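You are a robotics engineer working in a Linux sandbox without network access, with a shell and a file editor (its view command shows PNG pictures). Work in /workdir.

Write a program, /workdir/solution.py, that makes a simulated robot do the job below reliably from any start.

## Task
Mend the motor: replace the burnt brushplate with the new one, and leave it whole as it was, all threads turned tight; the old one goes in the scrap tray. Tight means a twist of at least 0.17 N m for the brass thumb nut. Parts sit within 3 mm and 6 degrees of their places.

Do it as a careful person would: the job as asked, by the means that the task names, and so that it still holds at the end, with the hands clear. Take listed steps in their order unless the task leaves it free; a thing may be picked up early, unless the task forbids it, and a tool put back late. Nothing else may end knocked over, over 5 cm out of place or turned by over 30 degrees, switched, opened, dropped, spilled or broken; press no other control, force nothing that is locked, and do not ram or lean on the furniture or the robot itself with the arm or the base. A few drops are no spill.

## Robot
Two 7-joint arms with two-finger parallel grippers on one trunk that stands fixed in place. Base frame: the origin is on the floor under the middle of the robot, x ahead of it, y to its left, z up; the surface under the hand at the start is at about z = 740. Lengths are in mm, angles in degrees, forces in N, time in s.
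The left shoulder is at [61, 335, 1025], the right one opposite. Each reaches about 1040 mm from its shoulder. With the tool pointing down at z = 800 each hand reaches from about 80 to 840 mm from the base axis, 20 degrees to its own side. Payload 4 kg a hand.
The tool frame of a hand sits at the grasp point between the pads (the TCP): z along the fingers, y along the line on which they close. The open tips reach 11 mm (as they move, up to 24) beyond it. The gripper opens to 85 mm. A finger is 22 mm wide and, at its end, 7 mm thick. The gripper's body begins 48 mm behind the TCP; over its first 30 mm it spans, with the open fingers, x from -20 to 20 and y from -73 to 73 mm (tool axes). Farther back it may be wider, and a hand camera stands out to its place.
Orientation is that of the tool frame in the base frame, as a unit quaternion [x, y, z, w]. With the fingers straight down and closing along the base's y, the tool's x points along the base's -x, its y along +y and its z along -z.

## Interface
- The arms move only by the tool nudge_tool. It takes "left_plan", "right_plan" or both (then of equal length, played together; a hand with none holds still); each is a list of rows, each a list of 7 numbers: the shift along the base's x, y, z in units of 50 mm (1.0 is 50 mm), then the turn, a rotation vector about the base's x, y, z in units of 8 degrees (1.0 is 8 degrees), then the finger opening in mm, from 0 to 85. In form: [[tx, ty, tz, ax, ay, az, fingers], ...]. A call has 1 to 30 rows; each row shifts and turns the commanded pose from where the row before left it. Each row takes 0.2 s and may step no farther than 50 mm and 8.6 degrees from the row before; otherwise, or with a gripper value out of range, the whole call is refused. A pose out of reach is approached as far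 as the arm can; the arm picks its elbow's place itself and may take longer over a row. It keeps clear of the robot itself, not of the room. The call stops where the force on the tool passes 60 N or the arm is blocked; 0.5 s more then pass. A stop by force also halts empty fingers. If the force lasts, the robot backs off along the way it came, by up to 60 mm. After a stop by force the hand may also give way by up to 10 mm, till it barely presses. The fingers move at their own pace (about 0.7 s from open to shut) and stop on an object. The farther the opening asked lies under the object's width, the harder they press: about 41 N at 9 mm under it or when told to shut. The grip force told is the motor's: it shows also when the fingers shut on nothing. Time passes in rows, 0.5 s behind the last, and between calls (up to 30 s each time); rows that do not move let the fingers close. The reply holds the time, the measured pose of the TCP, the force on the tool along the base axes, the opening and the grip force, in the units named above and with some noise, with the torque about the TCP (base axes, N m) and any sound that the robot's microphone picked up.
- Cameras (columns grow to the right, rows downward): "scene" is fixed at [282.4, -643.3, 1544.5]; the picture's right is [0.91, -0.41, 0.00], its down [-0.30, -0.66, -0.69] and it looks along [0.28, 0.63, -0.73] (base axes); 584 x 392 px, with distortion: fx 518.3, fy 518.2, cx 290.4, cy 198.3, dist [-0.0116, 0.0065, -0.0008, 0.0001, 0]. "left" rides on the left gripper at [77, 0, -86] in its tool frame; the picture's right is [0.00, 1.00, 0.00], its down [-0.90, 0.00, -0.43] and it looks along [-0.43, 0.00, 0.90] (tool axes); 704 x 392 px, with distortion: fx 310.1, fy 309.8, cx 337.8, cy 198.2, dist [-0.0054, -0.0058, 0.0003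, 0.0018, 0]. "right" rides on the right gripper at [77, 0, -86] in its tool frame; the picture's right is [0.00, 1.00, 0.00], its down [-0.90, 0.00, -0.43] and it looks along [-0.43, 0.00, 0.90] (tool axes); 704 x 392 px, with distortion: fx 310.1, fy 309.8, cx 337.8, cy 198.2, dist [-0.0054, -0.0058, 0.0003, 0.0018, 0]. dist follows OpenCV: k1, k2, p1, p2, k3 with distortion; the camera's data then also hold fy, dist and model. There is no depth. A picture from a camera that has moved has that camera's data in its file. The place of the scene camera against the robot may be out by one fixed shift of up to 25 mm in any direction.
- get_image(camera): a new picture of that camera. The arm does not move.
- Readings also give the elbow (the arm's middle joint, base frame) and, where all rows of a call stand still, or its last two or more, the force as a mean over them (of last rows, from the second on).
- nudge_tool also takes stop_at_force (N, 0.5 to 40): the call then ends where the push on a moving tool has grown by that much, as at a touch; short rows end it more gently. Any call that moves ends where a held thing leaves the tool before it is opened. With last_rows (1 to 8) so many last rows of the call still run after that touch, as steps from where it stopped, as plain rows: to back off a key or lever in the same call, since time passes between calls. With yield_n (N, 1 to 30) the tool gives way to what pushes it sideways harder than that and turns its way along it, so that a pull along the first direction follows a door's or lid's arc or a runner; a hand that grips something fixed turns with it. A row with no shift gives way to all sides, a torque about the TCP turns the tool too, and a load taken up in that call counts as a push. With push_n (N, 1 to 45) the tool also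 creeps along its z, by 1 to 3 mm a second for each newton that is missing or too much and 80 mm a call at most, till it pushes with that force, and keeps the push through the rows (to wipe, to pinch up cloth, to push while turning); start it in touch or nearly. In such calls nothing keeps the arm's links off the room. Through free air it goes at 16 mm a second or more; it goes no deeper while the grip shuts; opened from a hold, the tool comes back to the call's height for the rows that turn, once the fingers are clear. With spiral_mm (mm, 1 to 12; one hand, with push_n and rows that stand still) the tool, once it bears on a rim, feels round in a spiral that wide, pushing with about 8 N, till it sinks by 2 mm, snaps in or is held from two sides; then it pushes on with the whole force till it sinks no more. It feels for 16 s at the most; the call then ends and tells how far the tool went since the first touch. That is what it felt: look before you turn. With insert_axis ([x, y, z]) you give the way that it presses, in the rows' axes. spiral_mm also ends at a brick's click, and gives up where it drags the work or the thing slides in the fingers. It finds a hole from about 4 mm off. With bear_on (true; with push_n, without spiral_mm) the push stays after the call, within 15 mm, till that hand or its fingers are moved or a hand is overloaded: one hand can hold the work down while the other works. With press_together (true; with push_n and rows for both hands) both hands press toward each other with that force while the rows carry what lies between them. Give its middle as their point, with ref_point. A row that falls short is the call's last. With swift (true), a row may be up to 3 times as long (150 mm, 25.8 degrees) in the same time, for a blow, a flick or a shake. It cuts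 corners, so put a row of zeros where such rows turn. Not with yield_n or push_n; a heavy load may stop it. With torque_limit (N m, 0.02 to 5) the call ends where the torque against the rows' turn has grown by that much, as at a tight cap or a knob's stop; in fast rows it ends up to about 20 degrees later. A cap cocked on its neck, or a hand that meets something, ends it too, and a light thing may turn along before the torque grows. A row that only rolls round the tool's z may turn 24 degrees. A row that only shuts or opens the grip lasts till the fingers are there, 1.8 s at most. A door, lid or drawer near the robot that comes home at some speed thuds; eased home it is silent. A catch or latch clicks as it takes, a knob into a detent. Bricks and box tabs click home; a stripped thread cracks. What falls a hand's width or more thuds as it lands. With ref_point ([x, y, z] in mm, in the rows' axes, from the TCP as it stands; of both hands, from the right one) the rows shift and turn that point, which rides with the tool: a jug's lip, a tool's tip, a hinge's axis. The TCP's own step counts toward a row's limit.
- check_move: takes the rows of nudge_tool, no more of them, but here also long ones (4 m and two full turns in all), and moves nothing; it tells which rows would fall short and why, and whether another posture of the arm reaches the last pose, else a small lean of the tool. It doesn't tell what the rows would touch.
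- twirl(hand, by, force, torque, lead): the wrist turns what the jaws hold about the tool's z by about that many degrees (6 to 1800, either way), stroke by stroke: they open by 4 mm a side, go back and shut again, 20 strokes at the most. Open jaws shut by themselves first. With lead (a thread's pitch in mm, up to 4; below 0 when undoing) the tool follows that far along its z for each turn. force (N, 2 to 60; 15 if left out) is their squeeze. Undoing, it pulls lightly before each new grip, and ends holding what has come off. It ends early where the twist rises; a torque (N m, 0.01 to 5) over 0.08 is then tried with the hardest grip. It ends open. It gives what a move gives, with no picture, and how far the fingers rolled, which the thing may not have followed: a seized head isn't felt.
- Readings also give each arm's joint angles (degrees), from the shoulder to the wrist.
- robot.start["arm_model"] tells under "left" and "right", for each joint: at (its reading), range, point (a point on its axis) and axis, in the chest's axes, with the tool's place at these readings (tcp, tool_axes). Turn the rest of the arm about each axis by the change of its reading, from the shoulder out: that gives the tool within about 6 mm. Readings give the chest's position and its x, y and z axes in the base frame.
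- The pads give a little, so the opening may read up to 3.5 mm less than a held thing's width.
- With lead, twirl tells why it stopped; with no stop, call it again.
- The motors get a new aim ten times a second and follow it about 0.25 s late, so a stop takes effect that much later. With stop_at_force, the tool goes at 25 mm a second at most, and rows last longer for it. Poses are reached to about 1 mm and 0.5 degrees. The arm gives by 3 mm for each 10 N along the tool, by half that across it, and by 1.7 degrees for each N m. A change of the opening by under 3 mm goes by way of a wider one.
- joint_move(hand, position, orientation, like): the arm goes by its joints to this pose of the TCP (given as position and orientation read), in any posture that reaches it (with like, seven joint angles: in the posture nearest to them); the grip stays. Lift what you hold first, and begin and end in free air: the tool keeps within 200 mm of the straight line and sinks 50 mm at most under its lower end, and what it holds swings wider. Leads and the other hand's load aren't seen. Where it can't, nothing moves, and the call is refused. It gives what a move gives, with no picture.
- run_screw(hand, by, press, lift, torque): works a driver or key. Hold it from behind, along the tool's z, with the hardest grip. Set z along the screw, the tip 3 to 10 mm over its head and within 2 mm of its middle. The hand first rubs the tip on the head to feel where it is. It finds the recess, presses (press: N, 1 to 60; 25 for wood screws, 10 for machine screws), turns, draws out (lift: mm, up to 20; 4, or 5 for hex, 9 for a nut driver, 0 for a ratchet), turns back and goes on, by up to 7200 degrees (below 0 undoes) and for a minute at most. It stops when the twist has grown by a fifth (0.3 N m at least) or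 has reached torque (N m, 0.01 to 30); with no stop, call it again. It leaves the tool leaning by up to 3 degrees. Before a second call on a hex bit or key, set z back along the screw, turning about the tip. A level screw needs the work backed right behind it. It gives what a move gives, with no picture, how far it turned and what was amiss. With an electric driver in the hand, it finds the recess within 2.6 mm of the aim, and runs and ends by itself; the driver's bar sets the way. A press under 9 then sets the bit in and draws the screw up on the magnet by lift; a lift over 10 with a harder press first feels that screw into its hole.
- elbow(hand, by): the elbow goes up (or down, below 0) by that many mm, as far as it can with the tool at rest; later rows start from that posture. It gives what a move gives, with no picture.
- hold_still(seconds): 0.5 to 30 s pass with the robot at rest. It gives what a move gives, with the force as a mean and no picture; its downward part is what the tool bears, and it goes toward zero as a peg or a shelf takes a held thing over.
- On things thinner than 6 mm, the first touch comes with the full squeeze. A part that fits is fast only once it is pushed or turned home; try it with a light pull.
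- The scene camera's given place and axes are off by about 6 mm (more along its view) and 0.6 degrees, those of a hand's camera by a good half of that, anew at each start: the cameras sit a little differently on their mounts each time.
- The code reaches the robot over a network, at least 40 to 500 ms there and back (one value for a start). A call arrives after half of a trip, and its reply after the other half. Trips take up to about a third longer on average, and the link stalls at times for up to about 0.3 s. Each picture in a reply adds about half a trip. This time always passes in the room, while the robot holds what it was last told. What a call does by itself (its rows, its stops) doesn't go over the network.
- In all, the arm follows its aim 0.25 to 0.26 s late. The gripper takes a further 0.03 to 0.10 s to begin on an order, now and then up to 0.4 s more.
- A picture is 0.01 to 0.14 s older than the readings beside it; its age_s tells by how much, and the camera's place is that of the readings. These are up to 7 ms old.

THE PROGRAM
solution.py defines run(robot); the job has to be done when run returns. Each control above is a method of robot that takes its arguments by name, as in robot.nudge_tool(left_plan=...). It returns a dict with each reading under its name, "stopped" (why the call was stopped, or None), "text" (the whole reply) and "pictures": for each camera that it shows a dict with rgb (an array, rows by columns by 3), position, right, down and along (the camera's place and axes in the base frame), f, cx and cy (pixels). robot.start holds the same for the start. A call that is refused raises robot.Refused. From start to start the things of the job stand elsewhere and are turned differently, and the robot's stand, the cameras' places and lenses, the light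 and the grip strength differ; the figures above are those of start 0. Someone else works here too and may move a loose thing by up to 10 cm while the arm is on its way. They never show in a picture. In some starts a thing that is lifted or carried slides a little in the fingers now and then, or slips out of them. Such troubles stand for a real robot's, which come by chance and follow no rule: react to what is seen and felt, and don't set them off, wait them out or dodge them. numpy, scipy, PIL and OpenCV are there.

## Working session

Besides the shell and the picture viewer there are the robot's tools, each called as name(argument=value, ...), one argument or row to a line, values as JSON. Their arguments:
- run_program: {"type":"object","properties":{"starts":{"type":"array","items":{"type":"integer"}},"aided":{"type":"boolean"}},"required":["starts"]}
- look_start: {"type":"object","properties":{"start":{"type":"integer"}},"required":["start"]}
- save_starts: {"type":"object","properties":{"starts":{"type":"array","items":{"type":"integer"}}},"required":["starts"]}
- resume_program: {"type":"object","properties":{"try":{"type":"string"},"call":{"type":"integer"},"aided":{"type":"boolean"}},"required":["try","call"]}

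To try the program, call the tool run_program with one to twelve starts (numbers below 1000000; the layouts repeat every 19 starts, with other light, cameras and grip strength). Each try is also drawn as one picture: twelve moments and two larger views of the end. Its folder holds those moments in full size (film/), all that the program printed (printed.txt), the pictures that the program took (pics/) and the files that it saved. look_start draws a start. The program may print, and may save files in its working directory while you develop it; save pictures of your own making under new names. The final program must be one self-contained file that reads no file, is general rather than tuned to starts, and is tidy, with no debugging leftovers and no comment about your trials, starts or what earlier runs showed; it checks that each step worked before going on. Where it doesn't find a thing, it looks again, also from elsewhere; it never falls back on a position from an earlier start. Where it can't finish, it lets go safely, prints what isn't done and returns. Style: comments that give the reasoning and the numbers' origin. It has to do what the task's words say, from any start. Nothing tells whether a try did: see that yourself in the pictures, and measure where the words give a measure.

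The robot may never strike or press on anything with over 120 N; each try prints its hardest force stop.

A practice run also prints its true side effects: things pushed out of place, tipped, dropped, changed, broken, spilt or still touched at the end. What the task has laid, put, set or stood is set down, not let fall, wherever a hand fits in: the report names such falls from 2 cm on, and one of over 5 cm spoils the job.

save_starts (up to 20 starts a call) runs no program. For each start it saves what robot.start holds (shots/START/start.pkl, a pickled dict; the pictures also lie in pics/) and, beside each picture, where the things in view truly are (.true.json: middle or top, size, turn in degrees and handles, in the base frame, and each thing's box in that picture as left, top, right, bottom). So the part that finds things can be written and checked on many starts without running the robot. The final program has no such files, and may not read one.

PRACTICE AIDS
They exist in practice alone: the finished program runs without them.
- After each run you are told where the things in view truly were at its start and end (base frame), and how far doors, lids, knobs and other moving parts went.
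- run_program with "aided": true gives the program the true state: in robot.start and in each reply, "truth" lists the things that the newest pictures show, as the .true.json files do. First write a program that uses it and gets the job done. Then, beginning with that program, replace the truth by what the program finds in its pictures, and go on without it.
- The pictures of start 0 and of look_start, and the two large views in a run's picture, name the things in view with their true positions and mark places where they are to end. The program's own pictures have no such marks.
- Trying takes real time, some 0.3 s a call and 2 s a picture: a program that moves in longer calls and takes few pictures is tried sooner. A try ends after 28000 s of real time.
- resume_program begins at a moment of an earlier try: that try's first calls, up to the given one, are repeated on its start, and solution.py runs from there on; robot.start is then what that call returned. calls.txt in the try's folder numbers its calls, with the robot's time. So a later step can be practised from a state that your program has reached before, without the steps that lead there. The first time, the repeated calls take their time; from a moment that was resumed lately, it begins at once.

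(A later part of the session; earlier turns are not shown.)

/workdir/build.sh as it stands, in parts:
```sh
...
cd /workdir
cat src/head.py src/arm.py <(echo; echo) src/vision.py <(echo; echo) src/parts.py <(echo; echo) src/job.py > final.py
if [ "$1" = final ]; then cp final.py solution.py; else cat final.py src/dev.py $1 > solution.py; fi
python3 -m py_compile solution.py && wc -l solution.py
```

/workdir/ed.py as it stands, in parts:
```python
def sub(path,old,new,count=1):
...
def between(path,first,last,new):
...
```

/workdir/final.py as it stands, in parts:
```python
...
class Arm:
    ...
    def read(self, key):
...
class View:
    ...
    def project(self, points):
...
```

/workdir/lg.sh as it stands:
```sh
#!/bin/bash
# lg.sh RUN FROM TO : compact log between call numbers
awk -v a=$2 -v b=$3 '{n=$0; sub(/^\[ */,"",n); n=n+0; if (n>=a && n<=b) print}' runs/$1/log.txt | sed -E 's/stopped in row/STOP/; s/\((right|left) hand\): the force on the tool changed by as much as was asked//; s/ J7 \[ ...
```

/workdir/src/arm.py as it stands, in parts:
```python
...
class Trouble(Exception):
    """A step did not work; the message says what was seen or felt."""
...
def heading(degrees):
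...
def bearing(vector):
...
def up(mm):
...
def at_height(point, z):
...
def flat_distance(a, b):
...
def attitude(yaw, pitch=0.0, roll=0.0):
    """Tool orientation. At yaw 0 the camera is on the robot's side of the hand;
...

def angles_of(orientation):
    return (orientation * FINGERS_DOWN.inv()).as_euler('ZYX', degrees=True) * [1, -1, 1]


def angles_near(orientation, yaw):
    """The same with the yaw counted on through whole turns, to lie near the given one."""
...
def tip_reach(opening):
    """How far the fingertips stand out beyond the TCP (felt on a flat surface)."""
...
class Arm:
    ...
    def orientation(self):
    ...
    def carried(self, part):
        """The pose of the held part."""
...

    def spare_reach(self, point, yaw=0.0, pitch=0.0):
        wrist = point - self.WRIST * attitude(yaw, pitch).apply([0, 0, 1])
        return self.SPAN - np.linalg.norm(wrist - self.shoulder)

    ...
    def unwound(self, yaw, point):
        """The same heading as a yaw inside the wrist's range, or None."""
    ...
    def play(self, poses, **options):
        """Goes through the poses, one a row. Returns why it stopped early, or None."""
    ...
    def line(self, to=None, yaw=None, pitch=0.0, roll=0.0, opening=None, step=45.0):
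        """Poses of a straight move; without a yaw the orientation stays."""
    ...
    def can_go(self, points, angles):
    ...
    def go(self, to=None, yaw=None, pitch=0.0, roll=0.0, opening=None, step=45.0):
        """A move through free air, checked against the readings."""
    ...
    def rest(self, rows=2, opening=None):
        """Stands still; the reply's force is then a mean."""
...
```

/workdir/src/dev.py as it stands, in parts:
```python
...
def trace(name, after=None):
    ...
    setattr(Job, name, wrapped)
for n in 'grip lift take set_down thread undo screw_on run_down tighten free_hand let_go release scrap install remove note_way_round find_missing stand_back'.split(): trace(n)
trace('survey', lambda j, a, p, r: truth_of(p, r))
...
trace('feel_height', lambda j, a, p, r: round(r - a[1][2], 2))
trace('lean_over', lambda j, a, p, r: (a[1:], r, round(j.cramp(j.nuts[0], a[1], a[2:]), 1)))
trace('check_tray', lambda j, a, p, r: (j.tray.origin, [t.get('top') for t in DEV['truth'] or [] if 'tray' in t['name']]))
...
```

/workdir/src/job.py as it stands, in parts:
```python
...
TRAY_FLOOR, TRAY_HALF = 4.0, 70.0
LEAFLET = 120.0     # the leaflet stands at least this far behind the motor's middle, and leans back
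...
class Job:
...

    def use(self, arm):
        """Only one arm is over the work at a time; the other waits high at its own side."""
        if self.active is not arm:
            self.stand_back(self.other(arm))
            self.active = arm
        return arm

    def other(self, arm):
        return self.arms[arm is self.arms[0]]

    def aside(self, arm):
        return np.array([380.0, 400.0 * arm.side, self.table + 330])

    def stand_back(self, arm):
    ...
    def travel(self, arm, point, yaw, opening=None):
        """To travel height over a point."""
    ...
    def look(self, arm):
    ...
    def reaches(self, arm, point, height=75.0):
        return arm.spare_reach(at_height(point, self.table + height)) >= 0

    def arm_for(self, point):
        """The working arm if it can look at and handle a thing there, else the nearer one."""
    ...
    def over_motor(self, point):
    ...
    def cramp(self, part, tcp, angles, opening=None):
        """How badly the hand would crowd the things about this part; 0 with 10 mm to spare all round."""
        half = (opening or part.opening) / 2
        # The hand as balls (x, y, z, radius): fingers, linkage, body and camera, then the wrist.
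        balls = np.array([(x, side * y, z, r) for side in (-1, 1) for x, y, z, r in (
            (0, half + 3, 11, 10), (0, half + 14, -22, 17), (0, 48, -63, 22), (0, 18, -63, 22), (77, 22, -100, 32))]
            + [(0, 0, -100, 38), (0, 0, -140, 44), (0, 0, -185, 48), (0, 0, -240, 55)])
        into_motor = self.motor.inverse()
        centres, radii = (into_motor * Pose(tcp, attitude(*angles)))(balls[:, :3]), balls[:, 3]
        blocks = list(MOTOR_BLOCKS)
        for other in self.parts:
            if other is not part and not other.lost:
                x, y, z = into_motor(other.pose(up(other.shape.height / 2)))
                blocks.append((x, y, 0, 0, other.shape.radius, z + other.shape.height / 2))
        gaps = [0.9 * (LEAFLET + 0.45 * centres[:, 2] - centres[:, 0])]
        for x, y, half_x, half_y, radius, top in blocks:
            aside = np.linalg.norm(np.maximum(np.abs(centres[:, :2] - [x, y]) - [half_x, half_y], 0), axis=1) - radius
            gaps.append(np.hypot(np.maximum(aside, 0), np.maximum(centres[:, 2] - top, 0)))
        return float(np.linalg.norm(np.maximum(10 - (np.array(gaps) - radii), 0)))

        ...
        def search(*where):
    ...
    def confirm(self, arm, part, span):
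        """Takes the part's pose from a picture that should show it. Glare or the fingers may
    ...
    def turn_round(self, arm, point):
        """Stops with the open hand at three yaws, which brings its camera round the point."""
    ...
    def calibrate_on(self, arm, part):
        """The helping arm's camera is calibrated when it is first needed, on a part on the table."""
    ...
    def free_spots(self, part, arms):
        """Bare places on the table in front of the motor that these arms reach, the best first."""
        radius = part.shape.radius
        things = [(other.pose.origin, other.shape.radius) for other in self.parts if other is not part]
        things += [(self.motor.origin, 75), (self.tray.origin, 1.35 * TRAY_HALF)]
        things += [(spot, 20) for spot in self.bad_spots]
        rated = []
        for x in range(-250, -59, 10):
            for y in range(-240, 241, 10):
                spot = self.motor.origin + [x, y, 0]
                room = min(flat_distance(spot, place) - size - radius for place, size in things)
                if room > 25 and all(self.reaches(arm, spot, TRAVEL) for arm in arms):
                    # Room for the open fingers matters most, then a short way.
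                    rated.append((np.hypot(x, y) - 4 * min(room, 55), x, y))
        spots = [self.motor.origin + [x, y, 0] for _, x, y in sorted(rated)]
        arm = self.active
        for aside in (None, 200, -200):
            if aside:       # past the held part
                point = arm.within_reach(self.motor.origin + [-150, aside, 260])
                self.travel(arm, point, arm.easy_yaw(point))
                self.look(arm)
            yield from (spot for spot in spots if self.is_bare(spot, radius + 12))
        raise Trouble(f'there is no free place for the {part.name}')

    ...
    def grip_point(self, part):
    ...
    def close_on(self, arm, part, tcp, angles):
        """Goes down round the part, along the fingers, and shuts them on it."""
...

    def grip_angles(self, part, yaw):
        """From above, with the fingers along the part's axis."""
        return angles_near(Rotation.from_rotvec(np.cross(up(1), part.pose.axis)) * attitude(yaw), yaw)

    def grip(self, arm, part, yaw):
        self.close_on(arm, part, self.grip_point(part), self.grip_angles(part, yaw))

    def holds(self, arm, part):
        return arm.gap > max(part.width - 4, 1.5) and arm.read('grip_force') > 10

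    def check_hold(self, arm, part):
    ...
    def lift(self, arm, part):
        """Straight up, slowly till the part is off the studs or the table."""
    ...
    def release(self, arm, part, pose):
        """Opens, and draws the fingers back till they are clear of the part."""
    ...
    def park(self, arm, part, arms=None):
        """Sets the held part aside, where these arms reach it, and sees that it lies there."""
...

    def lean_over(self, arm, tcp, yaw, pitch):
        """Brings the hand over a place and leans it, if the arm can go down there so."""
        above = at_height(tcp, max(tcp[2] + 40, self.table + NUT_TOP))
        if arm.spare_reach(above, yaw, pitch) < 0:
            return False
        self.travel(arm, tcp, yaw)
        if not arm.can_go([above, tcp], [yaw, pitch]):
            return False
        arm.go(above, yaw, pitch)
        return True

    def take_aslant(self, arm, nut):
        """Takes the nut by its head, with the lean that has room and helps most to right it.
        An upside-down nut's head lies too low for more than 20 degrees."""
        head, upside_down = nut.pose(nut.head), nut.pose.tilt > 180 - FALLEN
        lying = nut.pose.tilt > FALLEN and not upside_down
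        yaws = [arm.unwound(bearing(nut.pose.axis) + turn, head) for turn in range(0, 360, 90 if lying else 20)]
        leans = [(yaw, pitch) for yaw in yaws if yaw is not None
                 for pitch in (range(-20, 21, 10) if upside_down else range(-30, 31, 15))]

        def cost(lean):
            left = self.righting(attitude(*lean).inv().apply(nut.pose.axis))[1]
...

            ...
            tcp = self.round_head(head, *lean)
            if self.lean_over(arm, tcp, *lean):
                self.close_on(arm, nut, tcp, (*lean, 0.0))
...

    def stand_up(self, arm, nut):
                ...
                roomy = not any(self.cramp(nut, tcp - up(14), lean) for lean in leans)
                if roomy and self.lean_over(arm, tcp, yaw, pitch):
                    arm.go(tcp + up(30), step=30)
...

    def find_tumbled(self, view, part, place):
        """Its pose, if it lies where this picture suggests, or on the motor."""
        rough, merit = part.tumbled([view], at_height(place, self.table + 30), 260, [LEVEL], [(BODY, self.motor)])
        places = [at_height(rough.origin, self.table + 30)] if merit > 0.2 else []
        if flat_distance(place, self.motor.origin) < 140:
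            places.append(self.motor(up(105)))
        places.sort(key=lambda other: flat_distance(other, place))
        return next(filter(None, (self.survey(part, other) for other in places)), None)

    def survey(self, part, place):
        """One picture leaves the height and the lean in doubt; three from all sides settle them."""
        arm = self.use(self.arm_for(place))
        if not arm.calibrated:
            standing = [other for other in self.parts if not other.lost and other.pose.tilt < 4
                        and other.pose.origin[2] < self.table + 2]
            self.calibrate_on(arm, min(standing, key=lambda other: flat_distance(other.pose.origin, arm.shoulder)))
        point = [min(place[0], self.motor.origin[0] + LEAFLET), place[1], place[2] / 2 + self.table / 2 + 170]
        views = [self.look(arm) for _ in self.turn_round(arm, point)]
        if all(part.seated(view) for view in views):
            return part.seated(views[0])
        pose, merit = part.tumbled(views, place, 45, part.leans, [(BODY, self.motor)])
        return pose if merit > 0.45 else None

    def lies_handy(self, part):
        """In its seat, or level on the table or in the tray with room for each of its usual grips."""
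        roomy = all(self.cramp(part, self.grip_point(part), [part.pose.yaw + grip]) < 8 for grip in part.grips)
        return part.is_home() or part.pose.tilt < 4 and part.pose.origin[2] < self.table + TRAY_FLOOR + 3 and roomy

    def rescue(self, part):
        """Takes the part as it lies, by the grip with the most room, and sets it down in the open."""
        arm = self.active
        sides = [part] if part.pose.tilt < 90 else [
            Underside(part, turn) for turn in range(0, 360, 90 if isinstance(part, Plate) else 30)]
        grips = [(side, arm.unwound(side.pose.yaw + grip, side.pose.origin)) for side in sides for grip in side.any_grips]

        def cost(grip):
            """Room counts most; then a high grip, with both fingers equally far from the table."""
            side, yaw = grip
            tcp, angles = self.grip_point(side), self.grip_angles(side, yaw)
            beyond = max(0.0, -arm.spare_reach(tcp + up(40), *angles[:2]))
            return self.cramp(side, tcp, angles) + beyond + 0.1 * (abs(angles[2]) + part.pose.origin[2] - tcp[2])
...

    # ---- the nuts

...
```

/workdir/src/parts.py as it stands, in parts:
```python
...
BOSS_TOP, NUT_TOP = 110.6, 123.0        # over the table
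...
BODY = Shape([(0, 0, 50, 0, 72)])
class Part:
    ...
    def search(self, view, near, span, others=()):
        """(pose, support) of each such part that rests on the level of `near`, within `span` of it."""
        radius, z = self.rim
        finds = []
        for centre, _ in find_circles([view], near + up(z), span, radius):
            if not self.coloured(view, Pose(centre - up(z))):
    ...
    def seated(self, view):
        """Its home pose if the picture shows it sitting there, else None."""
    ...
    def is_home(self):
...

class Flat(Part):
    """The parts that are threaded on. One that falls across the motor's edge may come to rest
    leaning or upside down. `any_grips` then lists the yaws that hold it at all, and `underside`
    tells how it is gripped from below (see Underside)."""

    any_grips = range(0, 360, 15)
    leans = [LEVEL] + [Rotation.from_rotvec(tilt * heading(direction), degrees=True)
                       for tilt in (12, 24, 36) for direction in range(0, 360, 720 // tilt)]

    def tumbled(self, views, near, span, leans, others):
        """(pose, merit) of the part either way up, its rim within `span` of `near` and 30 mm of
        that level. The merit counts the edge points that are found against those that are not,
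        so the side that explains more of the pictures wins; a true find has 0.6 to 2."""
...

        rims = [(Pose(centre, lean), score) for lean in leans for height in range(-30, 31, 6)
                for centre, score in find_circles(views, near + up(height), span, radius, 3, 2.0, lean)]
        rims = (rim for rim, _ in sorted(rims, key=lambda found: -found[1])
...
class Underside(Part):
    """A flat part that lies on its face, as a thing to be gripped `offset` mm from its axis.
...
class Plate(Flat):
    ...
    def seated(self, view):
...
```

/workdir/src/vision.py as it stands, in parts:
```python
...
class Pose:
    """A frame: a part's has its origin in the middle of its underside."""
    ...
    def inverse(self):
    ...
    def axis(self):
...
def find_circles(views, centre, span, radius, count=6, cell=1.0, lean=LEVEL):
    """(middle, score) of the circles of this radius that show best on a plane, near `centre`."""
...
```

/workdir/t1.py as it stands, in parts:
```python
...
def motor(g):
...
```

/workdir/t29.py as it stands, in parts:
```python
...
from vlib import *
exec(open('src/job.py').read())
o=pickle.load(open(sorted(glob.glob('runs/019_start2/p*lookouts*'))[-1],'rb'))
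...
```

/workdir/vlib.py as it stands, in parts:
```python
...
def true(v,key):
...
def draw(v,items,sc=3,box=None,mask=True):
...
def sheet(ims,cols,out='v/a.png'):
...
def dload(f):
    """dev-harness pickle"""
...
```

```bash
cd /workdir && ./lg.sh 032_start3 522 545; echo; ./lg.sh 032_start0 352 386 | cut -c1-200; ls runs/032_start3 | tail -8
```

```text
[522 1360.5] nudge r 4 f6.0 [586. -50.4 842.6] d [ 1. -0.7 6.4] [-45.9 0.2 0.1] F [-0.6, 0.1, 1.1] gap 80.4 0.1 STOP 4 
[522 1360.5] TROUBLE the fingers met something on the way to the burnt brushplate
[522 1360.5] > free_hand
[523 1361.6] nudge r 3 [585.1 -50.5 843.3] d [-0.4 -0.4 0.7] [-45.9 0.2 0.2] F [0.5, 0.2, 0.4] gap 80.4 0.1
[524 1363.0] nudge r 4 [584.7 -50.2 910.4] d [-0.8 -0.1 0.4] [-45.9 0.2 0.2] F [0.4, -0.6, -0.7] gap 80.4 0.1
[524 1363.0] > find_missing
[524 1363.0] > take burnt brushplate
[525 1364.0] nudge r 2 [583.6 -50.1 880.8] d [-1.4 -0.4 0.6] [-45.9 0.2 0.2] F [0.9, 0.7, -0.8] gap 85.2 0.0
[525 1364.0] > confirm burnt brushplate
[526 1364.0] picture confirm
[526 1364.0] < confirm burnt brushplate: err [-1. -0.7 0.5] yaw 0.1 tilt 0.0 | true [586.0, -49.0, 822.0] -90.0 0
[526 1364.0] > grip burnt brushplate
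[527 1365.3] nudge r 3 [584.6 -50. 848.9] d [-0.4 -0.3 0.3] [-45.9 0.2 0.2] F [-0.7, -0.3, 0.2] gap 80.5 0.1
[528 1366.2] nudge r 2 [584.6 -49.9 849.1] d [-0.3 -0.2 0.5] [-45.9 0.2 0.2] F [0.1, -0.2, -0.1] gap 80.5 0.0
[529 1368.0] nudge r 4 f6.0 [585.7 -49.4 842.6] d [0.7 0.3 6.4] [-45.9 0.2 0.1] F [1.0, 0.8, 1.3] gap 80.5 0.1 STOP 4 
[529 1368.0] TROUBLE the fingers met something on the way to the burnt brushplate
[529 1368.0] > free_hand
[530 1369.1] nudge r 3 [584.6 -49.5 842.3] d [-0.7 0.1 -0.3] [-45.9 0.2 0.1] F [1.0, 1.1, 1.5] gap 80.5 0.3
[531 1370.5] nudge r 4 [583.6 -50. 909.6] d [-1.7 -0.4 -0.4] [-45.9 0.2 0.2] F [-0.2, -0.4, -1.5] gap 80.5 0.0
[531 1370.5] > find_missing
[531 1370.5] > take burnt brushplate
[532 1371.5] nudge r 2 [584. -51. 880.3] d [-1. -1.3 0.1] [-45.9 0.2 0.2] F [-0.8, -0.2, 0.8] gap 85.1 0.0
[532 1371.5] > confirm burnt brushplate
[533 1371.5] picture confirm
[533 1371.5] < confirm burnt brushplate: err [-1. -0.7 0.5] yaw 0.1 tilt 0.0 | true [586.0, -49.0, 822.0] -90.0 0
[533 1371.5] > grip burnt brushplate
[534 1372.8] nudge r 3 [583. -50.4 849. ] d [-2. -0.7 0.4] [-45.9 0.1 0.2] F [0.7, -0.5, -0.3] gap 80.5 0.0
[535 1373.7] nudge r 2 [583. -50.3 849.3] d [-1.8 -0.6 0.7] [-45.9 0.1 0.2] F [-0.3, -0.2, 0.2] gap 80.5 0.0
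[536 1375.3] nudge r 4 f6.0 [584.5 -49.6 843.4] d [-0.5 0.1 7.2] [-45.9 0.2 0.2] F [0.0, -0.4, 0.8] gap 80.5 0.0 STOP 4 
[536 1375.3] TROUBLE the fingers met something on the way to the burnt brushplate

[352 1034.7] picture survey
[353 1039.2] nudge r 15 [ 321.6 -191.8 926.5] d [0. 1.3 1.6] [-110.7 -0.2 0.1] F [-0.1, -1.0, 0.1] gap 84.5 0.1
[354 1039.2] picture survey
[355 1043.8] nudge r 15 [ 321.5 -192.1 926.4] d [-0.1 1. 1.5] [139.1 -0.2 -0.1] F [0.2, -0.2, 0.3] gap 84.5 0.0
[356 1043.8] picture survey
[356 1043.8] < survey burnt brushplate: err [0.1 0.1 0.6] yaw 0.5 tilt 0.5 | true [321.0, -193.0, 747.0] -142.0 0
[356 1043.8] < hunt burnt brushplate: err [0.1 0.1 0.6] yaw 0.5 tilt 0.5 | true [321.0, -193.0, 747.0] -142.0 0
[356 1043.8] > take burnt brushplate
[357 1065.5] nudge r 27 [ 321.3 -192. 911.9] d [0.2 0.9 2. ] [-7.5 -0.4 0.2] F [-0.2, 0.5, 0.0] gap 84.5 0.0
[358 1067.3] nudge r 5 [ 320.9 -191.4 806.5] d [-0.2 1.5 1.2] [-7.5 -0.4 0.1] F [-0.3, -0.2, 0.5] gap 84.5 0.1
[358 1067.3] > confirm burnt brushplate
[359 1067.3] picture confirm
[359 1067.3] < confirm burnt brushplate: err [-0.1 0.1 0.4] yaw 0.3 tilt 0.0 | true [321.0, -193.0, 747.0] -142.0 0
[359 1067.3] > grip burnt brushplate
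[360 1069.5] nudge r 2 [ 321. -191.4 806.7] d [0.1 1.5 1.3] [-7.5 -0.4 0.1] F [-0.5, 0.2, 0.5] gap 79.8 0.1
[361 1071.8] nudge r 7 f6.0 [ 320.6 -192. 774.1] d [-0.3 0.9 0.6] [-7.5 -0.4 0.1] F [-0.6, 0.3, 0.4] gap 79.8 0.2
[362 1073.0] nudge r 2 [ 320.5 -192.9 773.4] d [-0.4 -0. -0.1] [-7.5 -0.4 0.1] F [-0.4, 0.8, 0.4] gap 79.8 0.1
[363 1074.3] nudge r 2 [ 320.4 -192.9 773.4] d [-0.5 -0. -0.1] [-7.5 -0.4 0.1] F [0.4, 0.7, 0.8] gap 79.8 0.0
[364 1076.0] nudge r 4 f6.0 [ 320.8 -192.4 761. ] d [-0.1 0.5 -0.1] [-7.5 -0.4 0.1] F [0.3, -1.0, 0.6] gap 79.8 0.0
[365 1077.8] nudge r 1 [ 320.9 -192.6 761.4] d [0. 0. 0.3] [-7.5 -0.4 0.1] F [0.0, 0.7, 0.2] gap 68.0 39.9
[366 1079.1] nudge r 2 [ 320.9 -192.5 761.4] d [0. 0.1 0.3] [-7.5 -0.4 0.1] F [-0.1, 0.9, -0.4] gap 68.0 40.2
[366 1079.1] > lift burnt brushplate
[367 1080.8] nudge r 4 f20.0 [ 320.9 -192.6 774.5] d [ 0. 0. -0.6] [-7.5 -0.4 0.1] F [-0.2, -0.7, -1.4] gap 68.0 39.8
[368 1082.9] nudge r 6 [ 320.6 -192.3 910.1] d [-0.3 0.3 0.2] [-7.5 -0.4 0.1] F [-0.9, -0.1, 0.0] gap 68.0 39.9
[369 1085.5] nudge r 6 [ 321.1 -193.7 1069.5] d [ 0.5 -1.4 -0.4] [-29.7 0.1 -0.1] F [0.1, -1.1, 0.6] gap 0.0 19.3 heard: thud STOP 6 (right hand): the held thing left the tool
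[370 1088.0] time: 1088.0 | left_position: [418.0, 151.1, 999.9] | left_orientation: [0.706, -0.001, -0.001, 0.708] | left_wrist_force: [0.1, -0.1, 0.3] | left_ft_torque: [0.0, 0.02, -0.02] | left_fin
[370 1088.0] joint r 0 {'hand': 'right', 'position': [318.26607987332915, -161.97573527364833, 1045.0919212464917], 'orientation': [0.13900860569935922, 0.9836544521480372, -0.09237226509828475, -0.06
[371 1090.3] time: 1090.3 | left_position: [418.0, 151.1, 999.9] | left_orientation: [0.706, -0.001, -0.001, 0.708] | left_wrist_force: [0.1, -0.9, -0.2] | left_ft_torque: [-0.01, 0.02, 0.0] | left_fi
[371 1090.3] joint r 0 {'hand': 'right', 'position': [342.0877863941964, -133.91703379650508, 1058.3934431978594], 'orientation': [0.057350836273964145, 0.9921932027252184, -0.08130629172201174, -0.07
[372 1092.7] time: 1092.7 | left_position: [418.0, 151.1, 999.9] | left_orientation: [0.706, -0.001, -0.001, 0.708] | left_wrist_force: [-0.5, 0.5, -0.5] | left_ft_torque: [0.02, 0.04, 0.01] | left_fi
[372 1092.7] joint r 0 {'hand': 'right', 'position': [385.6580024229787, -113.47185746120664, 1123.0476183278543], 'orientation': [-0.031444648778219036, 0.9995050242177713, 0.000863439904231558, 0.00
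[372 1092.7] TROUBLE the burnt brushplate has slipped out of the fingers
[372 1092.7] > free_hand
[373 1094.2] nudge r 3 [ 385.4 -113.3 1122.9] d [ 0. -0.1 -0.5] [3.7 0.1 0.2] F [-0.2, 0.2, 0.1] gap 0.0 32.2
[374 1095.7] nudge r 1 [ 385.4 -113.3 1123. ] d [ 0. -0.1 -0.4] [3.7 0.1 0.2] F [-0.4, -0.2, 0.1] gap 30.1 0.0
[374 1095.7] > find_missing
[374 1095.7] > hunt burnt brushplate
[375 1097.6] nudge r 5 [ 361.4 -111.5 974. ] d [ 0.8 1.7 -0.9] [ 0. -0. -0.3] F [-1.0, -0.3, -0.3] gap 85.2 0.1
[376 1097.6] picture lookouts
[376 1097.6] > survey burnt brushplate
[377 1102.2] nudge r 7 [592.7 -58.4 923.9] d [-0.5 -0.8 -1. ] [-0.1 -0.1 -0.3] F [-0.2, -0.3, -0.4] gap 85.2 0.1
[378 1103.5] nudge r 2 [592.5 -58.7 925.2] d [-0.7 -1.1 0.3] [-0.1 0. -0.2] F [0.0, -0.2, 0.4] gap 85.2 0.1
[379 1103.5] picture survey
[380 1108.0] nudge r 15 [592.7 -57.8 924.8] d [-0.5 -0.2 -0.1] [-110.2 0. -0.2] F [0.7, -1.5, 0.1] gap 85.2 0.0
[381 1108.0] picture survey
[382 1112.5] nudge r 15 [593.1 -57.8 925.1] d [-0.1 -0.2 0.2] [139.8 0.1 -0.2] F [-0.6, -0.5, -0.3] gap 85.2 0.1
[383 1112.5] picture survey
[383 1112.5] < survey burnt brushplate: est None None None truth [([218.0, -205.0, 7.0], 174.0, 0)]
[384 1129.4] nudge r 28 [ 420.8 -178.8 976. ] d [1. 0.9 1.1] [ 0.1 -0. -0.2] F [-0.3, -0.5, 0.6] gap 85.2 0.1
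[385 1129.4] picture lookouts
[386 1132.8] nudge r 7 [421.2 70.8 968.8] d [ 1.4 -9.5 -6.1] [-0.5 -0.3 -1.3] F [-0.7, -17.3, -9.4] gap 81.9 0.1
p514_confirm.pkl
p518_confirm.pkl
p519_confirm.pkl
p526_confirm.pkl
p533_confirm.pkl
pics
printed.txt
solution.py
```

```bash
cd /workdir && cat > t47.py <<'E'
from vlib import *
v=dload('runs/032_start3/p519_confirm.pkl'); print([ (t['name'],t.get('centre'),t.get('yaw'),t.get('tilt')) for t in v.truth])
w=dload(sorted(glob.glob('runs/031_start25/p*confirm.pkl'))[5])
ims=[draw(v,[],3,mask=False)]
cv2.imwrite('v/a.png',ims[0][100:1100,500:1700])
E
python3 t47.py
```

```text
[('new brushplate', [430.0, 82.0, 747.0], -2.0, 0), ('insulating disc', [524.0, 170.0, 745.0], -74.0, 0), ('motor end cover', [531.0, -107.0, 792.0], -80.0, 56), ('brass thumb nut', [445.0, -30.0, 753.0], -95.0, 0), ('brass thumb nut', [475.0, -139.0, 753.0], -80.0, 0), ('burnt brushplate', [586.0, -49.0, 822.0], -90.0, 0), ('scrap tray', None, -74.0, None), ('scrap tray', [514.0, -309.0, 752.0], -74.0, 0), ('motor leaflet', [890.0, -139.0, 873.0], -101.0, 0), ('white loom plug', [719.0, -460.0, 748.0], -90.0, 90)]
```

View /workdir/v/a.png

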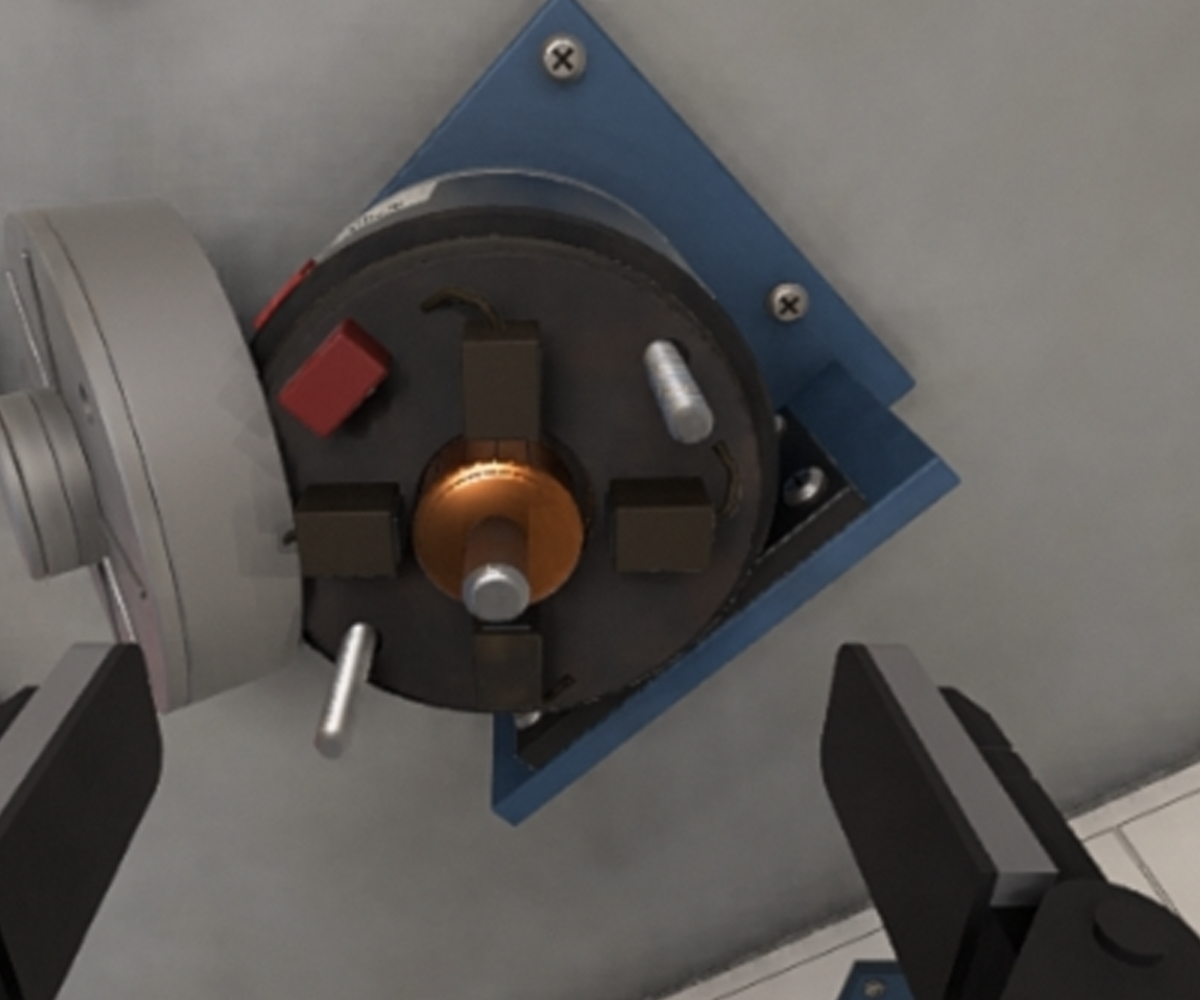

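```bash
cd /workdir && cp -r src src_032 && python3 - <<'E'
from ed import *
A,V,P,J='src/arm.py','src/vision.py','src/parts.py','src/job.py'
sub(A,'''def angles_of(orientation):''','''def leaning(tilt, direction):
    """The turn that tips the vertical towards a heading."""
    return Rotation.from_rotvec(tilt * heading(direction + 90), degrees=True)


def angles_of(orientation):''')
sub(A,'''    def spare_reach(self, point, yaw=0.0, pitch=0.0):
        wrist = point - self.WRIST * attitude(yaw, pitch).apply([0, 0, 1])''','''    def spare_reach(self, point, angles=(0.0,)):
        wrist = point - self.WRIST * attitude(*angles).apply([0, 0, 1])''')
between(P,'''class Flat(Part):''','''        radius, z = self.rim

        def merit''','''class Flat(Part):
    """The parts that are threaded on. One that falls across the motor's edge may come to rest
    leaning or upside down. `any_grips` lists the yaws that hold it at all. `underside` gives
    width, opening and hold for a grip from below, and that grip's distance from the axis."""

    any_grips = range(0, 360, 15)

    def tumbled(self, views, planes, span, others):
        """(pose, merit) of the part either way up, its rim within 30 mm of one of the planes and
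        within `span` of that plane's origin. The merit counts the edge points that are found against
        those that are not, so the side that explains more wins; a true find has 0.6 to 2."""
''')
sub(P,'''        rims = [(Pose(centre, lean), score) for lean in leans for height in range(-30, 31, 6)
                for centre, score in find_circles(views, near + up(height), span, radius, 3, 2.0, lean)]''',
'''        rims = [(Pose(centre, plane.turn), score) for plane in planes for height in range(-30, 31, 6)
                for centre, score in find_circles(views, plane(up(height)), span, radius, 3, 2.0, plane.turn)]''')
between(J,'''    def use(self, arm):''','''    def other(self''','''    def use(self, arm):
        """Only one arm is over the work at a time; the other waits high at its own side."""
        self.stand_back(self.other(arm))
        self.active = arm
        return arm

''')
sub(J,"np.array([380.0, 400.0 * arm.side, self.table + 330])","np.array([300.0, 500.0 * arm.side, self.table + 330])")
sub(J,'''        return arm.spare_reach(at_height(point, self.table + height)) >= 0
''','''        """With its camera, each hand stands out 110 mm, and the other one is waiting."""
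        return (arm.spare_reach(at_height(point, self.table + height)) >= 0
                and flat_distance(point, self.aside(self.other(arm))) > 240)
''')
sub(J,'''        gaps = [0.9 * (LEAFLET + 0.45 * centres[:, 2] - centres[:, 0])]
''','''        # The leaflet is at least behind the part; only the fingers may come close to the table.
        leaflet = max(LEAFLET, into_motor(part.pose.origin)[0] + part.shape.radius)
        gaps = [0.9 * (leaflet + 0.45 * centres[:, 2] - centres[:, 0]),
                np.where(balls[:, 2] > 0, np.inf, centres[:, 2])]
''')
between(J,'''    def lean_over(self, arm, tcp, yaw, pitch):''','''    def take_aslant(self''','''    def lean_over(self, arm, tcp, angles):
        """Brings the hand over a place and leans it, if the arm can go down there so."""
        above = at_height(tcp, max(tcp[2] + 40, self.table + NUT_TOP))
        if arm.spare_reach(above, angles) < 0:
            return False
        self.travel(self.use(arm), tcp, angles[0])
        if not arm.can_go([above, tcp], angles):
            return False
        arm.go(above, *angles)
        return True

''')
sub(J,"if self.lean_over(arm, tcp, *lean):","if self.lean_over(arm, tcp, lean):")
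sub(J,"if roomy and self.lean_over(arm, tcp, yaw, pitch):","if roomy and self.lean_over(arm, tcp, (yaw, pitch)):")
between(J,'''    def grip_angles(self, part, yaw):''','''    def holds(self''','''    def grip(self, arm, part, yaw):
        """From above, with the fingers along the part's axis."""
        turn = leaning(part.pose.tilt, bearing(part.pose.axis)) * attitude(yaw)
        self.close_on(arm, part, self.grip_point(part), angles_near(turn, yaw))

''')
between(J,'''    def find_tumbled(self''','''    # ---- the nuts''','''    def find_tumbled(self, view, part, place):
        """Its pose, if it lies where this picture suggests, or at the motor."""
        rough, merit = part.tumbled([view], [Pose(at_height(place, self.table + 30))], 260, [(BODY, self.motor)])
        places = [at_height(rough.origin, self.table + 30)] if merit > 0.2 else []
        if flat_distance(place, self.motor.origin) < 140:
            places.append(self.motor(up(105)))
        places.sort(key=lambda other: flat_distance(other, place))
        return next(filter(None, (self.survey(part, other) for other in places)), None)

    def survey(self, part, place):
        """One picture leaves the height and the lean in doubt; three from all sides settle them."""
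        arm = self.use(self.arm_for(place))
        if not arm.calibrated:
            standing = [other for other in self.parts if not other.lost and other.pose.tilt < 4
                        and other.pose.origin[2] < self.table + 2]
            self.calibrate_on(arm, min(standing, key=lambda other: flat_distance(other.pose.origin, arm.shoulder)))
        point = [min(place[0], self.motor.origin[0] + LEAFLET), place[1], place[2] / 2 + self.table / 2 + 170]
        views = [self.look(arm) for _ in self.turn_round(arm, point)]
        if all(part.seated(view) for view in views):
            return part.seated(views[0])
        planes = [Pose(place)] + [Pose(place, leaning(tilt, direction))
                                  for tilt in (12, 24, 36) for direction in range(0, 360, 720 // tilt)]
        if self.over_motor(place):      # it may also stand on its edge against the motor's side
            planes += [Pose(self.motor(80 * heading(direction) + up(45)), leaning(tilt, direction))
                       for tilt in (48, 60) for direction in range(75, 290, 15)]
        pose, merit = part.tumbled(views, planes, 45, [(BODY, self.motor)])
        return pose if merit > 0.45 else None

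    def lies_handy(self, part):
        """In its seat, or level on the table or in the tray with room for each of its usual grips."""
        roomy = all(self.cramp(part, self.grip_point(part), [part.pose.yaw + grip]) < 8 for grip in part.grips)
        return part.is_home() or part.pose.tilt < 4 and part.pose.origin[2] < self.table + TRAY_FLOOR + 3 and roomy

    def rated_grips(self, arm, side):
        """(cost, arm, side, TCP, angles) of the grips on a fallen part's upper side. Room counts
        most; then a high grip, with both fingers equally far from the table. For room or reach the
        hand may be pitched against the part, which brings a tip's corner 2 mm nearer to it."""
        for grip, pitch in itertools.product(side.any_grips, (0, -12, 12)):
            turn, reach = side.pose.turn * attitude(grip, pitch), tip_reach(side.width)
            tcp = self.grip_point(side) - (reach - abs(pitch) / 6) * side.pose.axis - turn.apply(up(reach))
            yaw = arm.unwound(angles_of(turn)[0], tcp)
            if yaw is not None and self.reaches(arm, tcp):
                angles = angles_near(turn, yaw)
                cost = self.cramp(side, tcp, angles) + 0.1 * (abs(angles[2]) + self.table - tcp[2]) + 0.4 * abs(pitch)
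                yield cost + 3 * (arm is not self.active), arm, side, tcp, angles

    def rescue(self, part):
        """Takes the part as it lies, and sets it down in the open, the right way up."""
        sides = [part] if part.pose.tilt < 90 else [
            Underside(part, turn) for turn in range(0, 360, 90 if isinstance(part, Plate) else 30)]
        grips = [grip for arm in self.arms for side in sides for grip in self.rated_grips(arm, side)]
        for cost, arm, side, tcp, angles in sorted(grips, key=lambda grip: grip[0]):
            if cost < 35 and self.lean_over(arm, tcp, angles):
                self.close_on(arm, side, tcp, angles)
                self.lift(arm, side)
                if side is not part:
                    arm = self.turn_over(arm, side, part)
                return self.park(arm, part, [arm, self.worker])
        raise Trouble(f'the hand cannot get at the {part.name}')

    def turn_over(self, giver, underside, part):
        """The hands lie level and face each other, and the empty one takes the part by its top.
        Its fingers stand 45 degrees from the giver's, as a plate's holders do. Returns that arm."""
        taker, middle = self.other(giver), np.array([420.0, 0.0, self.table + 260])
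        for arm in (giver, taker):
            self.travel(arm, middle + [0, 150 * arm.side, 0], 180 * arm.side)
            arm.go(arm.aim, arm.yaw, 45 * (arm is taker), 90 * arm.side)
        try:
            giver.go(middle)
            self.check_hold(giver, underside)
            part.pose = giver.carried(underside) * underside.frame.inverse()
            facing = Rotation.from_rotvec(np.cross(part.pose.axis, taker.orientation.apply(up(1))))
            self.close_on(taker, part, part.pose(up(part.hold)), angles_near(facing * taker.orientation, taker.yaw))
            self.active = taker
            self.release(giver, underside, underside.pose)
        finally:
            if taker.load is None:
                taker.rest(1, opening=part.opening)
            for arm in (taker, giver):
                arm.play(arm.line(middle + [0, 150 * arm.side, 0]))
        return self.use(taker)

''')
sub(J,'''        arm = self.active
        part = arm.load
        arm.rest(3)''','''        arm = self.use(self.active)
        part = arm.load
        arm.rest(3)''')
sub('src/dev.py',"trace('lean_over', lambda j, a, p, r: (a[1:], r, round(j.cramp(j.nuts[0], a[1], a[2:]), 1)))","trace('lean_over', lambda j, a, p, r: (a[0].name, a[1:], r))")
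sub('src/dev.py'," find_missing stand_back'.split()"," find_missing'.split()")
E
grep -n "spare_reach\|can_go\|LEVEL" src/*.py | grep -v "^src/exp"; for s in 1 3; do grep -n "DROPPED\|> survey\|< survey" runs/032_start$s/log.txt | cut -c1-170 | sed -n 1,200p | grep -A6 "62$\|56$"; done
```

```text
src/arm.py:106:    def spare_reach(self, point, angles=(0.0,)):
src/arm.py:183:    def can_go(self, points, angles):
src/collect.py:6:    arms.sort(key=lambda a:-a.spare_reach(at_height(M,900)))
src/job.py:75:        return (arm.spare_reach(at_height(point, self.table + height)) >= 0
src/job.py:82:        return max(self.arms, key=lambda arm: arm.spare_reach(at_height(point, self.table + 75)))
src/job.py:154:            arm = self.use(max(self.arms, key=lambda a: a.spare_reach(at_height(place, self.table + TRAVEL))))
src/job.py:186:            spare = min(arm.spare_reach(self.motor([0, y, TRAVEL])) for y in STUDS)
src/job.py:570:        if arm.spare_reach(above, angles) < 0:
src/job.py:573:        if not arm.can_go([above, tcp], angles):
src/vision.py:3:LEVEL, UPSIDE_DOWN = Rotation.identity(), Rotation.from_euler('y', 180, degrees=True)
src/vision.py:175:    def plan(self, centre, span, cell=1.0, lean=LEVEL):
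src/vision.py:231:def find_circles(views, centre, span, radius, count=6, cell=1.0, lean=LEVEL):
572:[410 1006.0]  DROPPED burnt brushplate [510.0, 4.0, 782.0] 62
579:[413 1009.4]    > survey burnt brushplate
587:[420 1022.6]    < survey burnt brushplate: est None None None truth [([510.0, 4.0, 782.0], -82.0, 62)]
590:[422 1043.1]    > survey burnt brushplate
598:[429 1056.5]    < survey burnt brushplate: est None None None truth [([510.0, 4.0, 782.0], -82.0, 62)]
601:[431 1077.0]    > survey burnt brushplate
609:[438 1089.4]    < survey burnt brushplate: est None None None truth [([510.0, 4.0, 782.0], -82.0, 62)]
229:[168  421.1]  DROPPED cover [531.0, -107.0, 792.0] 56
236:[171  423.4]    > survey cover
244:[178  434.9]    < survey cover: est None None None truth [([531.0, -107.0, 792.0], -80.0, 56)]
247:[180  459.9]    > survey cover
255:[187  472.2]    < survey cover: est None None None truth [([531.0, -107.0, 792.0], -80.0, 56)]
258:[189  495.2]    > survey cover
266:[196  506.9]    < survey cover: est None None None truth [([531.0, -107.0, 792.0], -80.0, 56)]
```

```bash
cd /workdir && cat > t48.py <<'E'
from vlib import *
import time,re,sys
def groups(run):
    fs=sorted(glob.glob(f'runs/{run}/p*_survey.pkl')+glob.glob(f'runs/{run}/p*_<listcomp>.pkl'))
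    num=lambda f:int(re.search(r'p(\d+)_',f).group(1))
    log=open(f'runs/{run}/log.txt').read().split('\n')
    for l in log:
        if '< survey' in l:
            n=int(l[1:].split()[0]); g=[f for f in fs if n-4<=num(f)<=n]
            if len(g)==3: yield n,l,g
K={'cover':(Cover,'cover',19.5),'insulating':(Disc,'disc',5),'burnt':(BurntPlate,'burnt',7.5),'new':(Plate,'new',7.5)}
if __name__=='__main__':
  seen=set()
  for run in sys.argv[1:]:
    for n,l,g in groups(run):
        vs=[dload(f) for f in g]; kind,key,h=K[l.split('survey ')[1].split()[0].strip(':')]
        m=vs[0].motor; pos=np.array(vs[0].state[vs[0].cam+'_position'])
        if flat_distance(pos,m.origin)>6 or pos[2]<950: continue
        t=[t for v in vs for t in true(v,key)]
        tag=(run,key,tuple(t[0]['centre']) if t else None)
        if tag in seen: continue
        seen.add(tag)
        part=kind(key,m,m*Pose(up(kind.seat))); place=m(up(105))
        planes=[Pose(place)]+[Pose(place,leaning(tilt,d)) for tilt in (12,24,36) for d in range(0,360,720//tilt)]
        planes+=[Pose(m(80*heading(d)+up(45)),leaning(tilt,d)) for tilt in (48,60) for d in range(75,290,15)]
        t0=time.time(); pose,merit=part.tumbled(vs,planes,45,[(BODY,m)])
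        print(run,n,key,'true',t and (np.array(t[0]['centre'])-m.origin,t[0]['tilt']),'est',pose and (pose(up(h))-m.origin,round(pose.tilt,1)),round(merit,2),round(time.time()-t0),'s',flush=True)
E
(python3 t48.py 032_start1 032_start0 032_start8 > v/o1.txt 2>&1 &) ; python3 t48.py 032_start3 032_start5 032_start6; sleep 30; cat v/o1.txt
```

```text
032_start3 133 cover true (array([-19.96,  -0.3 ,  96.  ]), 28) est (array([-20.28,  -0.14,  94.75]), 28.2) 1.6 27 s
032_start3 178 cover true (array([-53.96, -57.3 ,  52.  ]), 56) est (array([-3.4 , -6.44, 41.95]), 136.7) 0.1 26 s
032_start3 326 disc true (array([   2.04, -155.3 ,    5.  ]), 180) est (array([-43.36, -31.47,  61.32]), 134.2) -0.01 24 s
032_start3 413 disc true (array([-163.96,  -54.3 ,    5.  ]), 180) est (array([-44.26, -35.1 ,  67.63]), 138.5) -0.07 20 s
032_start5 122 cover true (array([-98.72, -78.3 ,  25.1 ]), 6) est (array([ 2.42,  0.09, 58.37]), 176.1) 0.27 25 s
032_start5 174 cover true (array([-167.72,  -22.3 ,   19.1 ]), 180) est (array([ 0.72, -1.06, 56.25]), 167.7) 0.27 22 s
032_start5 291 disc true (array([-138.72,   -9.3 ,    5.1 ]), 0) est (array([ -8.35,  17.49, 116.91]), 148.0) -0.14 18 s
032_start5 324 disc true (array([-149.72,  -29.3 ,    5.1 ]), 180) est (array([ -8.12,  16.16, 113.92]), 145.1) -0.22 20 s
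032_start5 437 burnt true (array([-76.72, 106.7 ,  15.1 ]), 165) est (array([-0.1 , -0.32, 72.25]), 178.1) 0.23 26 s
032_start5 522 new true (array([-97.72,  15.7 ,   7.1 ]), 0) est (array([-87.  ,  13.67,  -8.95]), 141.6) 0.01 26 s
032_start5 572 new true (array([-101.72,  -14.3 ,    7.1 ]), 0) est (array([-91.83, -12.27,  -7.82]), 144.3) 0.13 28 s
032_start6 123 cover true (array([ 1.  , -0.19, 91.  ]), 0) est (array([ 0.5 , -0.26, 91.06]), 0.6) 1.23 26 s
032_start6 308 burnt true (array([-99.  , -19.19,   7.  ]), 0) est (array([ 2.61, -0.08, 87.15]), 9.6) 0.2 17 s
032_start6 366 burnt true (array([ 3.  , 48.81, 81.  ]), 25) est (array([-1.53, -3.12, 71.67]), 177.5) -0.2 18 s
032_start1 129 cover true (array([ -7.89,  -1.32, 104.9 ]), 16) est (array([ -8.1 ,  -1.13, 103.66]), 16.7) 1.57 27 s
032_start1 194 cover true (array([-19.89,  -0.32,  96.9 ]), 28) est (array([-19.87,  -0.04,  96.31]), 28.4) 1.65 28 s
032_start1 260 disc true (array([-147.89,   68.68,    4.9 ]), 180) est (array([-14.7 ,  13.17, 106.51]), 143.6) -0.06 22 s
032_start1 438 burnt true (array([-74.89,   3.68,  41.9 ]), 62) est (array([ 0.29,  1.06, 76.14]), 176.0) 0.11 27 s
032_start0 196 cover true (array([-19.83,  -0.28,  97.1 ]), 28) est (array([-20.05,   0.09,  97.  ]), 28.6) 1.63 25 s
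032_start0 262 disc true (array([123.17, -47.28,   5.1 ]), 180) est (array([ -4.3 ,  18.  , 121.65]), 143.9) -0.16 17 s
032_start0 315 burnt true (array([-313.83, -143.28,    7.1 ]), 0) est (array([ 0.06,  0.66, 75.32]), 176.2) 0.15 25 s
032_start0 400 burnt true (array([-416.83, -155.28, -732.9 ]), 0) est (array([ 0.4 ,  0.35, 71.42]), 176.6) 0.38 25 s
032_start8 121 cover true (array([ 21.13,  -0.41, 100.2 ]), 18) est (array([ 20.96,   0.13, 100.72]), 17.3) 1.54 26 s
```

```bash
cd /workdir && cat > t49.py <<'E'
from t48 import *
ims=[]
for run,n in (('032_start3',178),('032_start1',438),('032_start6',366)):
    g=[g for k,l,g in groups(run) if k==n][0]
    for f in g:
        v=dload(f); im=draw(v,[],2,mask=False)
        c=v.project(v.motor(up(60))[None])[0]*2
        ims.append(cv2.getRectSubPix(im,(460,400),tuple(map(float,c))))
sheet(ims,3)
E
python3 t49.py; grep -n "< survey" runs/032_start6/log.txt | cut -c1-170
```

```text
167:[123  307.5]    < survey cover: err [-1.   0.2  0.5] yaw 0.3 tilt 0.0 | true [586.0, 0.0, 831.0] -90.0 0
206:[150  349.3]    < survey cover: err [-0.5 -0.4 -1.5] yaw 118.6 tilt 168.7 | true [561.0, -165.0, 763.0] 40.0 169
327:[236  508.6]    < survey insulating disc: err [-0.  -0.2  0.3] yaw -154.0 tilt 179.5 | true [478.0, -47.0, 745.0] 8.0 180
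429:[308  639.3]    < survey burnt brushplate: est None None None truth [([486.0, -19.0, 747.0], -88.0, 0)]
438:[315  668.3]    < survey burnt brushplate: err [-0.1  0.   0.2] yaw 0.6 tilt 0.5 | true [486.0, -19.0, 747.0] -88.0 0
503:[359  756.3]    < survey burnt brushplate: est None None None truth [([588.0, 49.0, 821.0], 48.0, 25)]
512:[366  789.7]    < survey burnt brushplate: err [ -0.3  -5.9 -12.6] yaw 179.8 tilt 156.7 | true [588.0, 49.0, 821.0] 48.0 25
542:[386  844.5]    < survey burnt brushplate: est None None None truth [([588.0, 49.0, 821.0], 48.0, 25)]
551:[393  877.0]    < survey burnt brushplate: err [ -0.3  -5.8 -12.5] yaw -0.0 tilt 156.3 | true [588.0, 49.0, 821.0] 48.0 25
581:[413  930.0]    < survey burnt brushplate: est None None None truth [([588.0, 49.0, 821.0], 48.0, 25)]
590:[420  958.4]    < survey burnt brushplate: err [ -0.3  -5.8 -12.8] yaw -179.8 tilt 156.4 | true [588.0, 49.0, 821.0] 48.0 25
```

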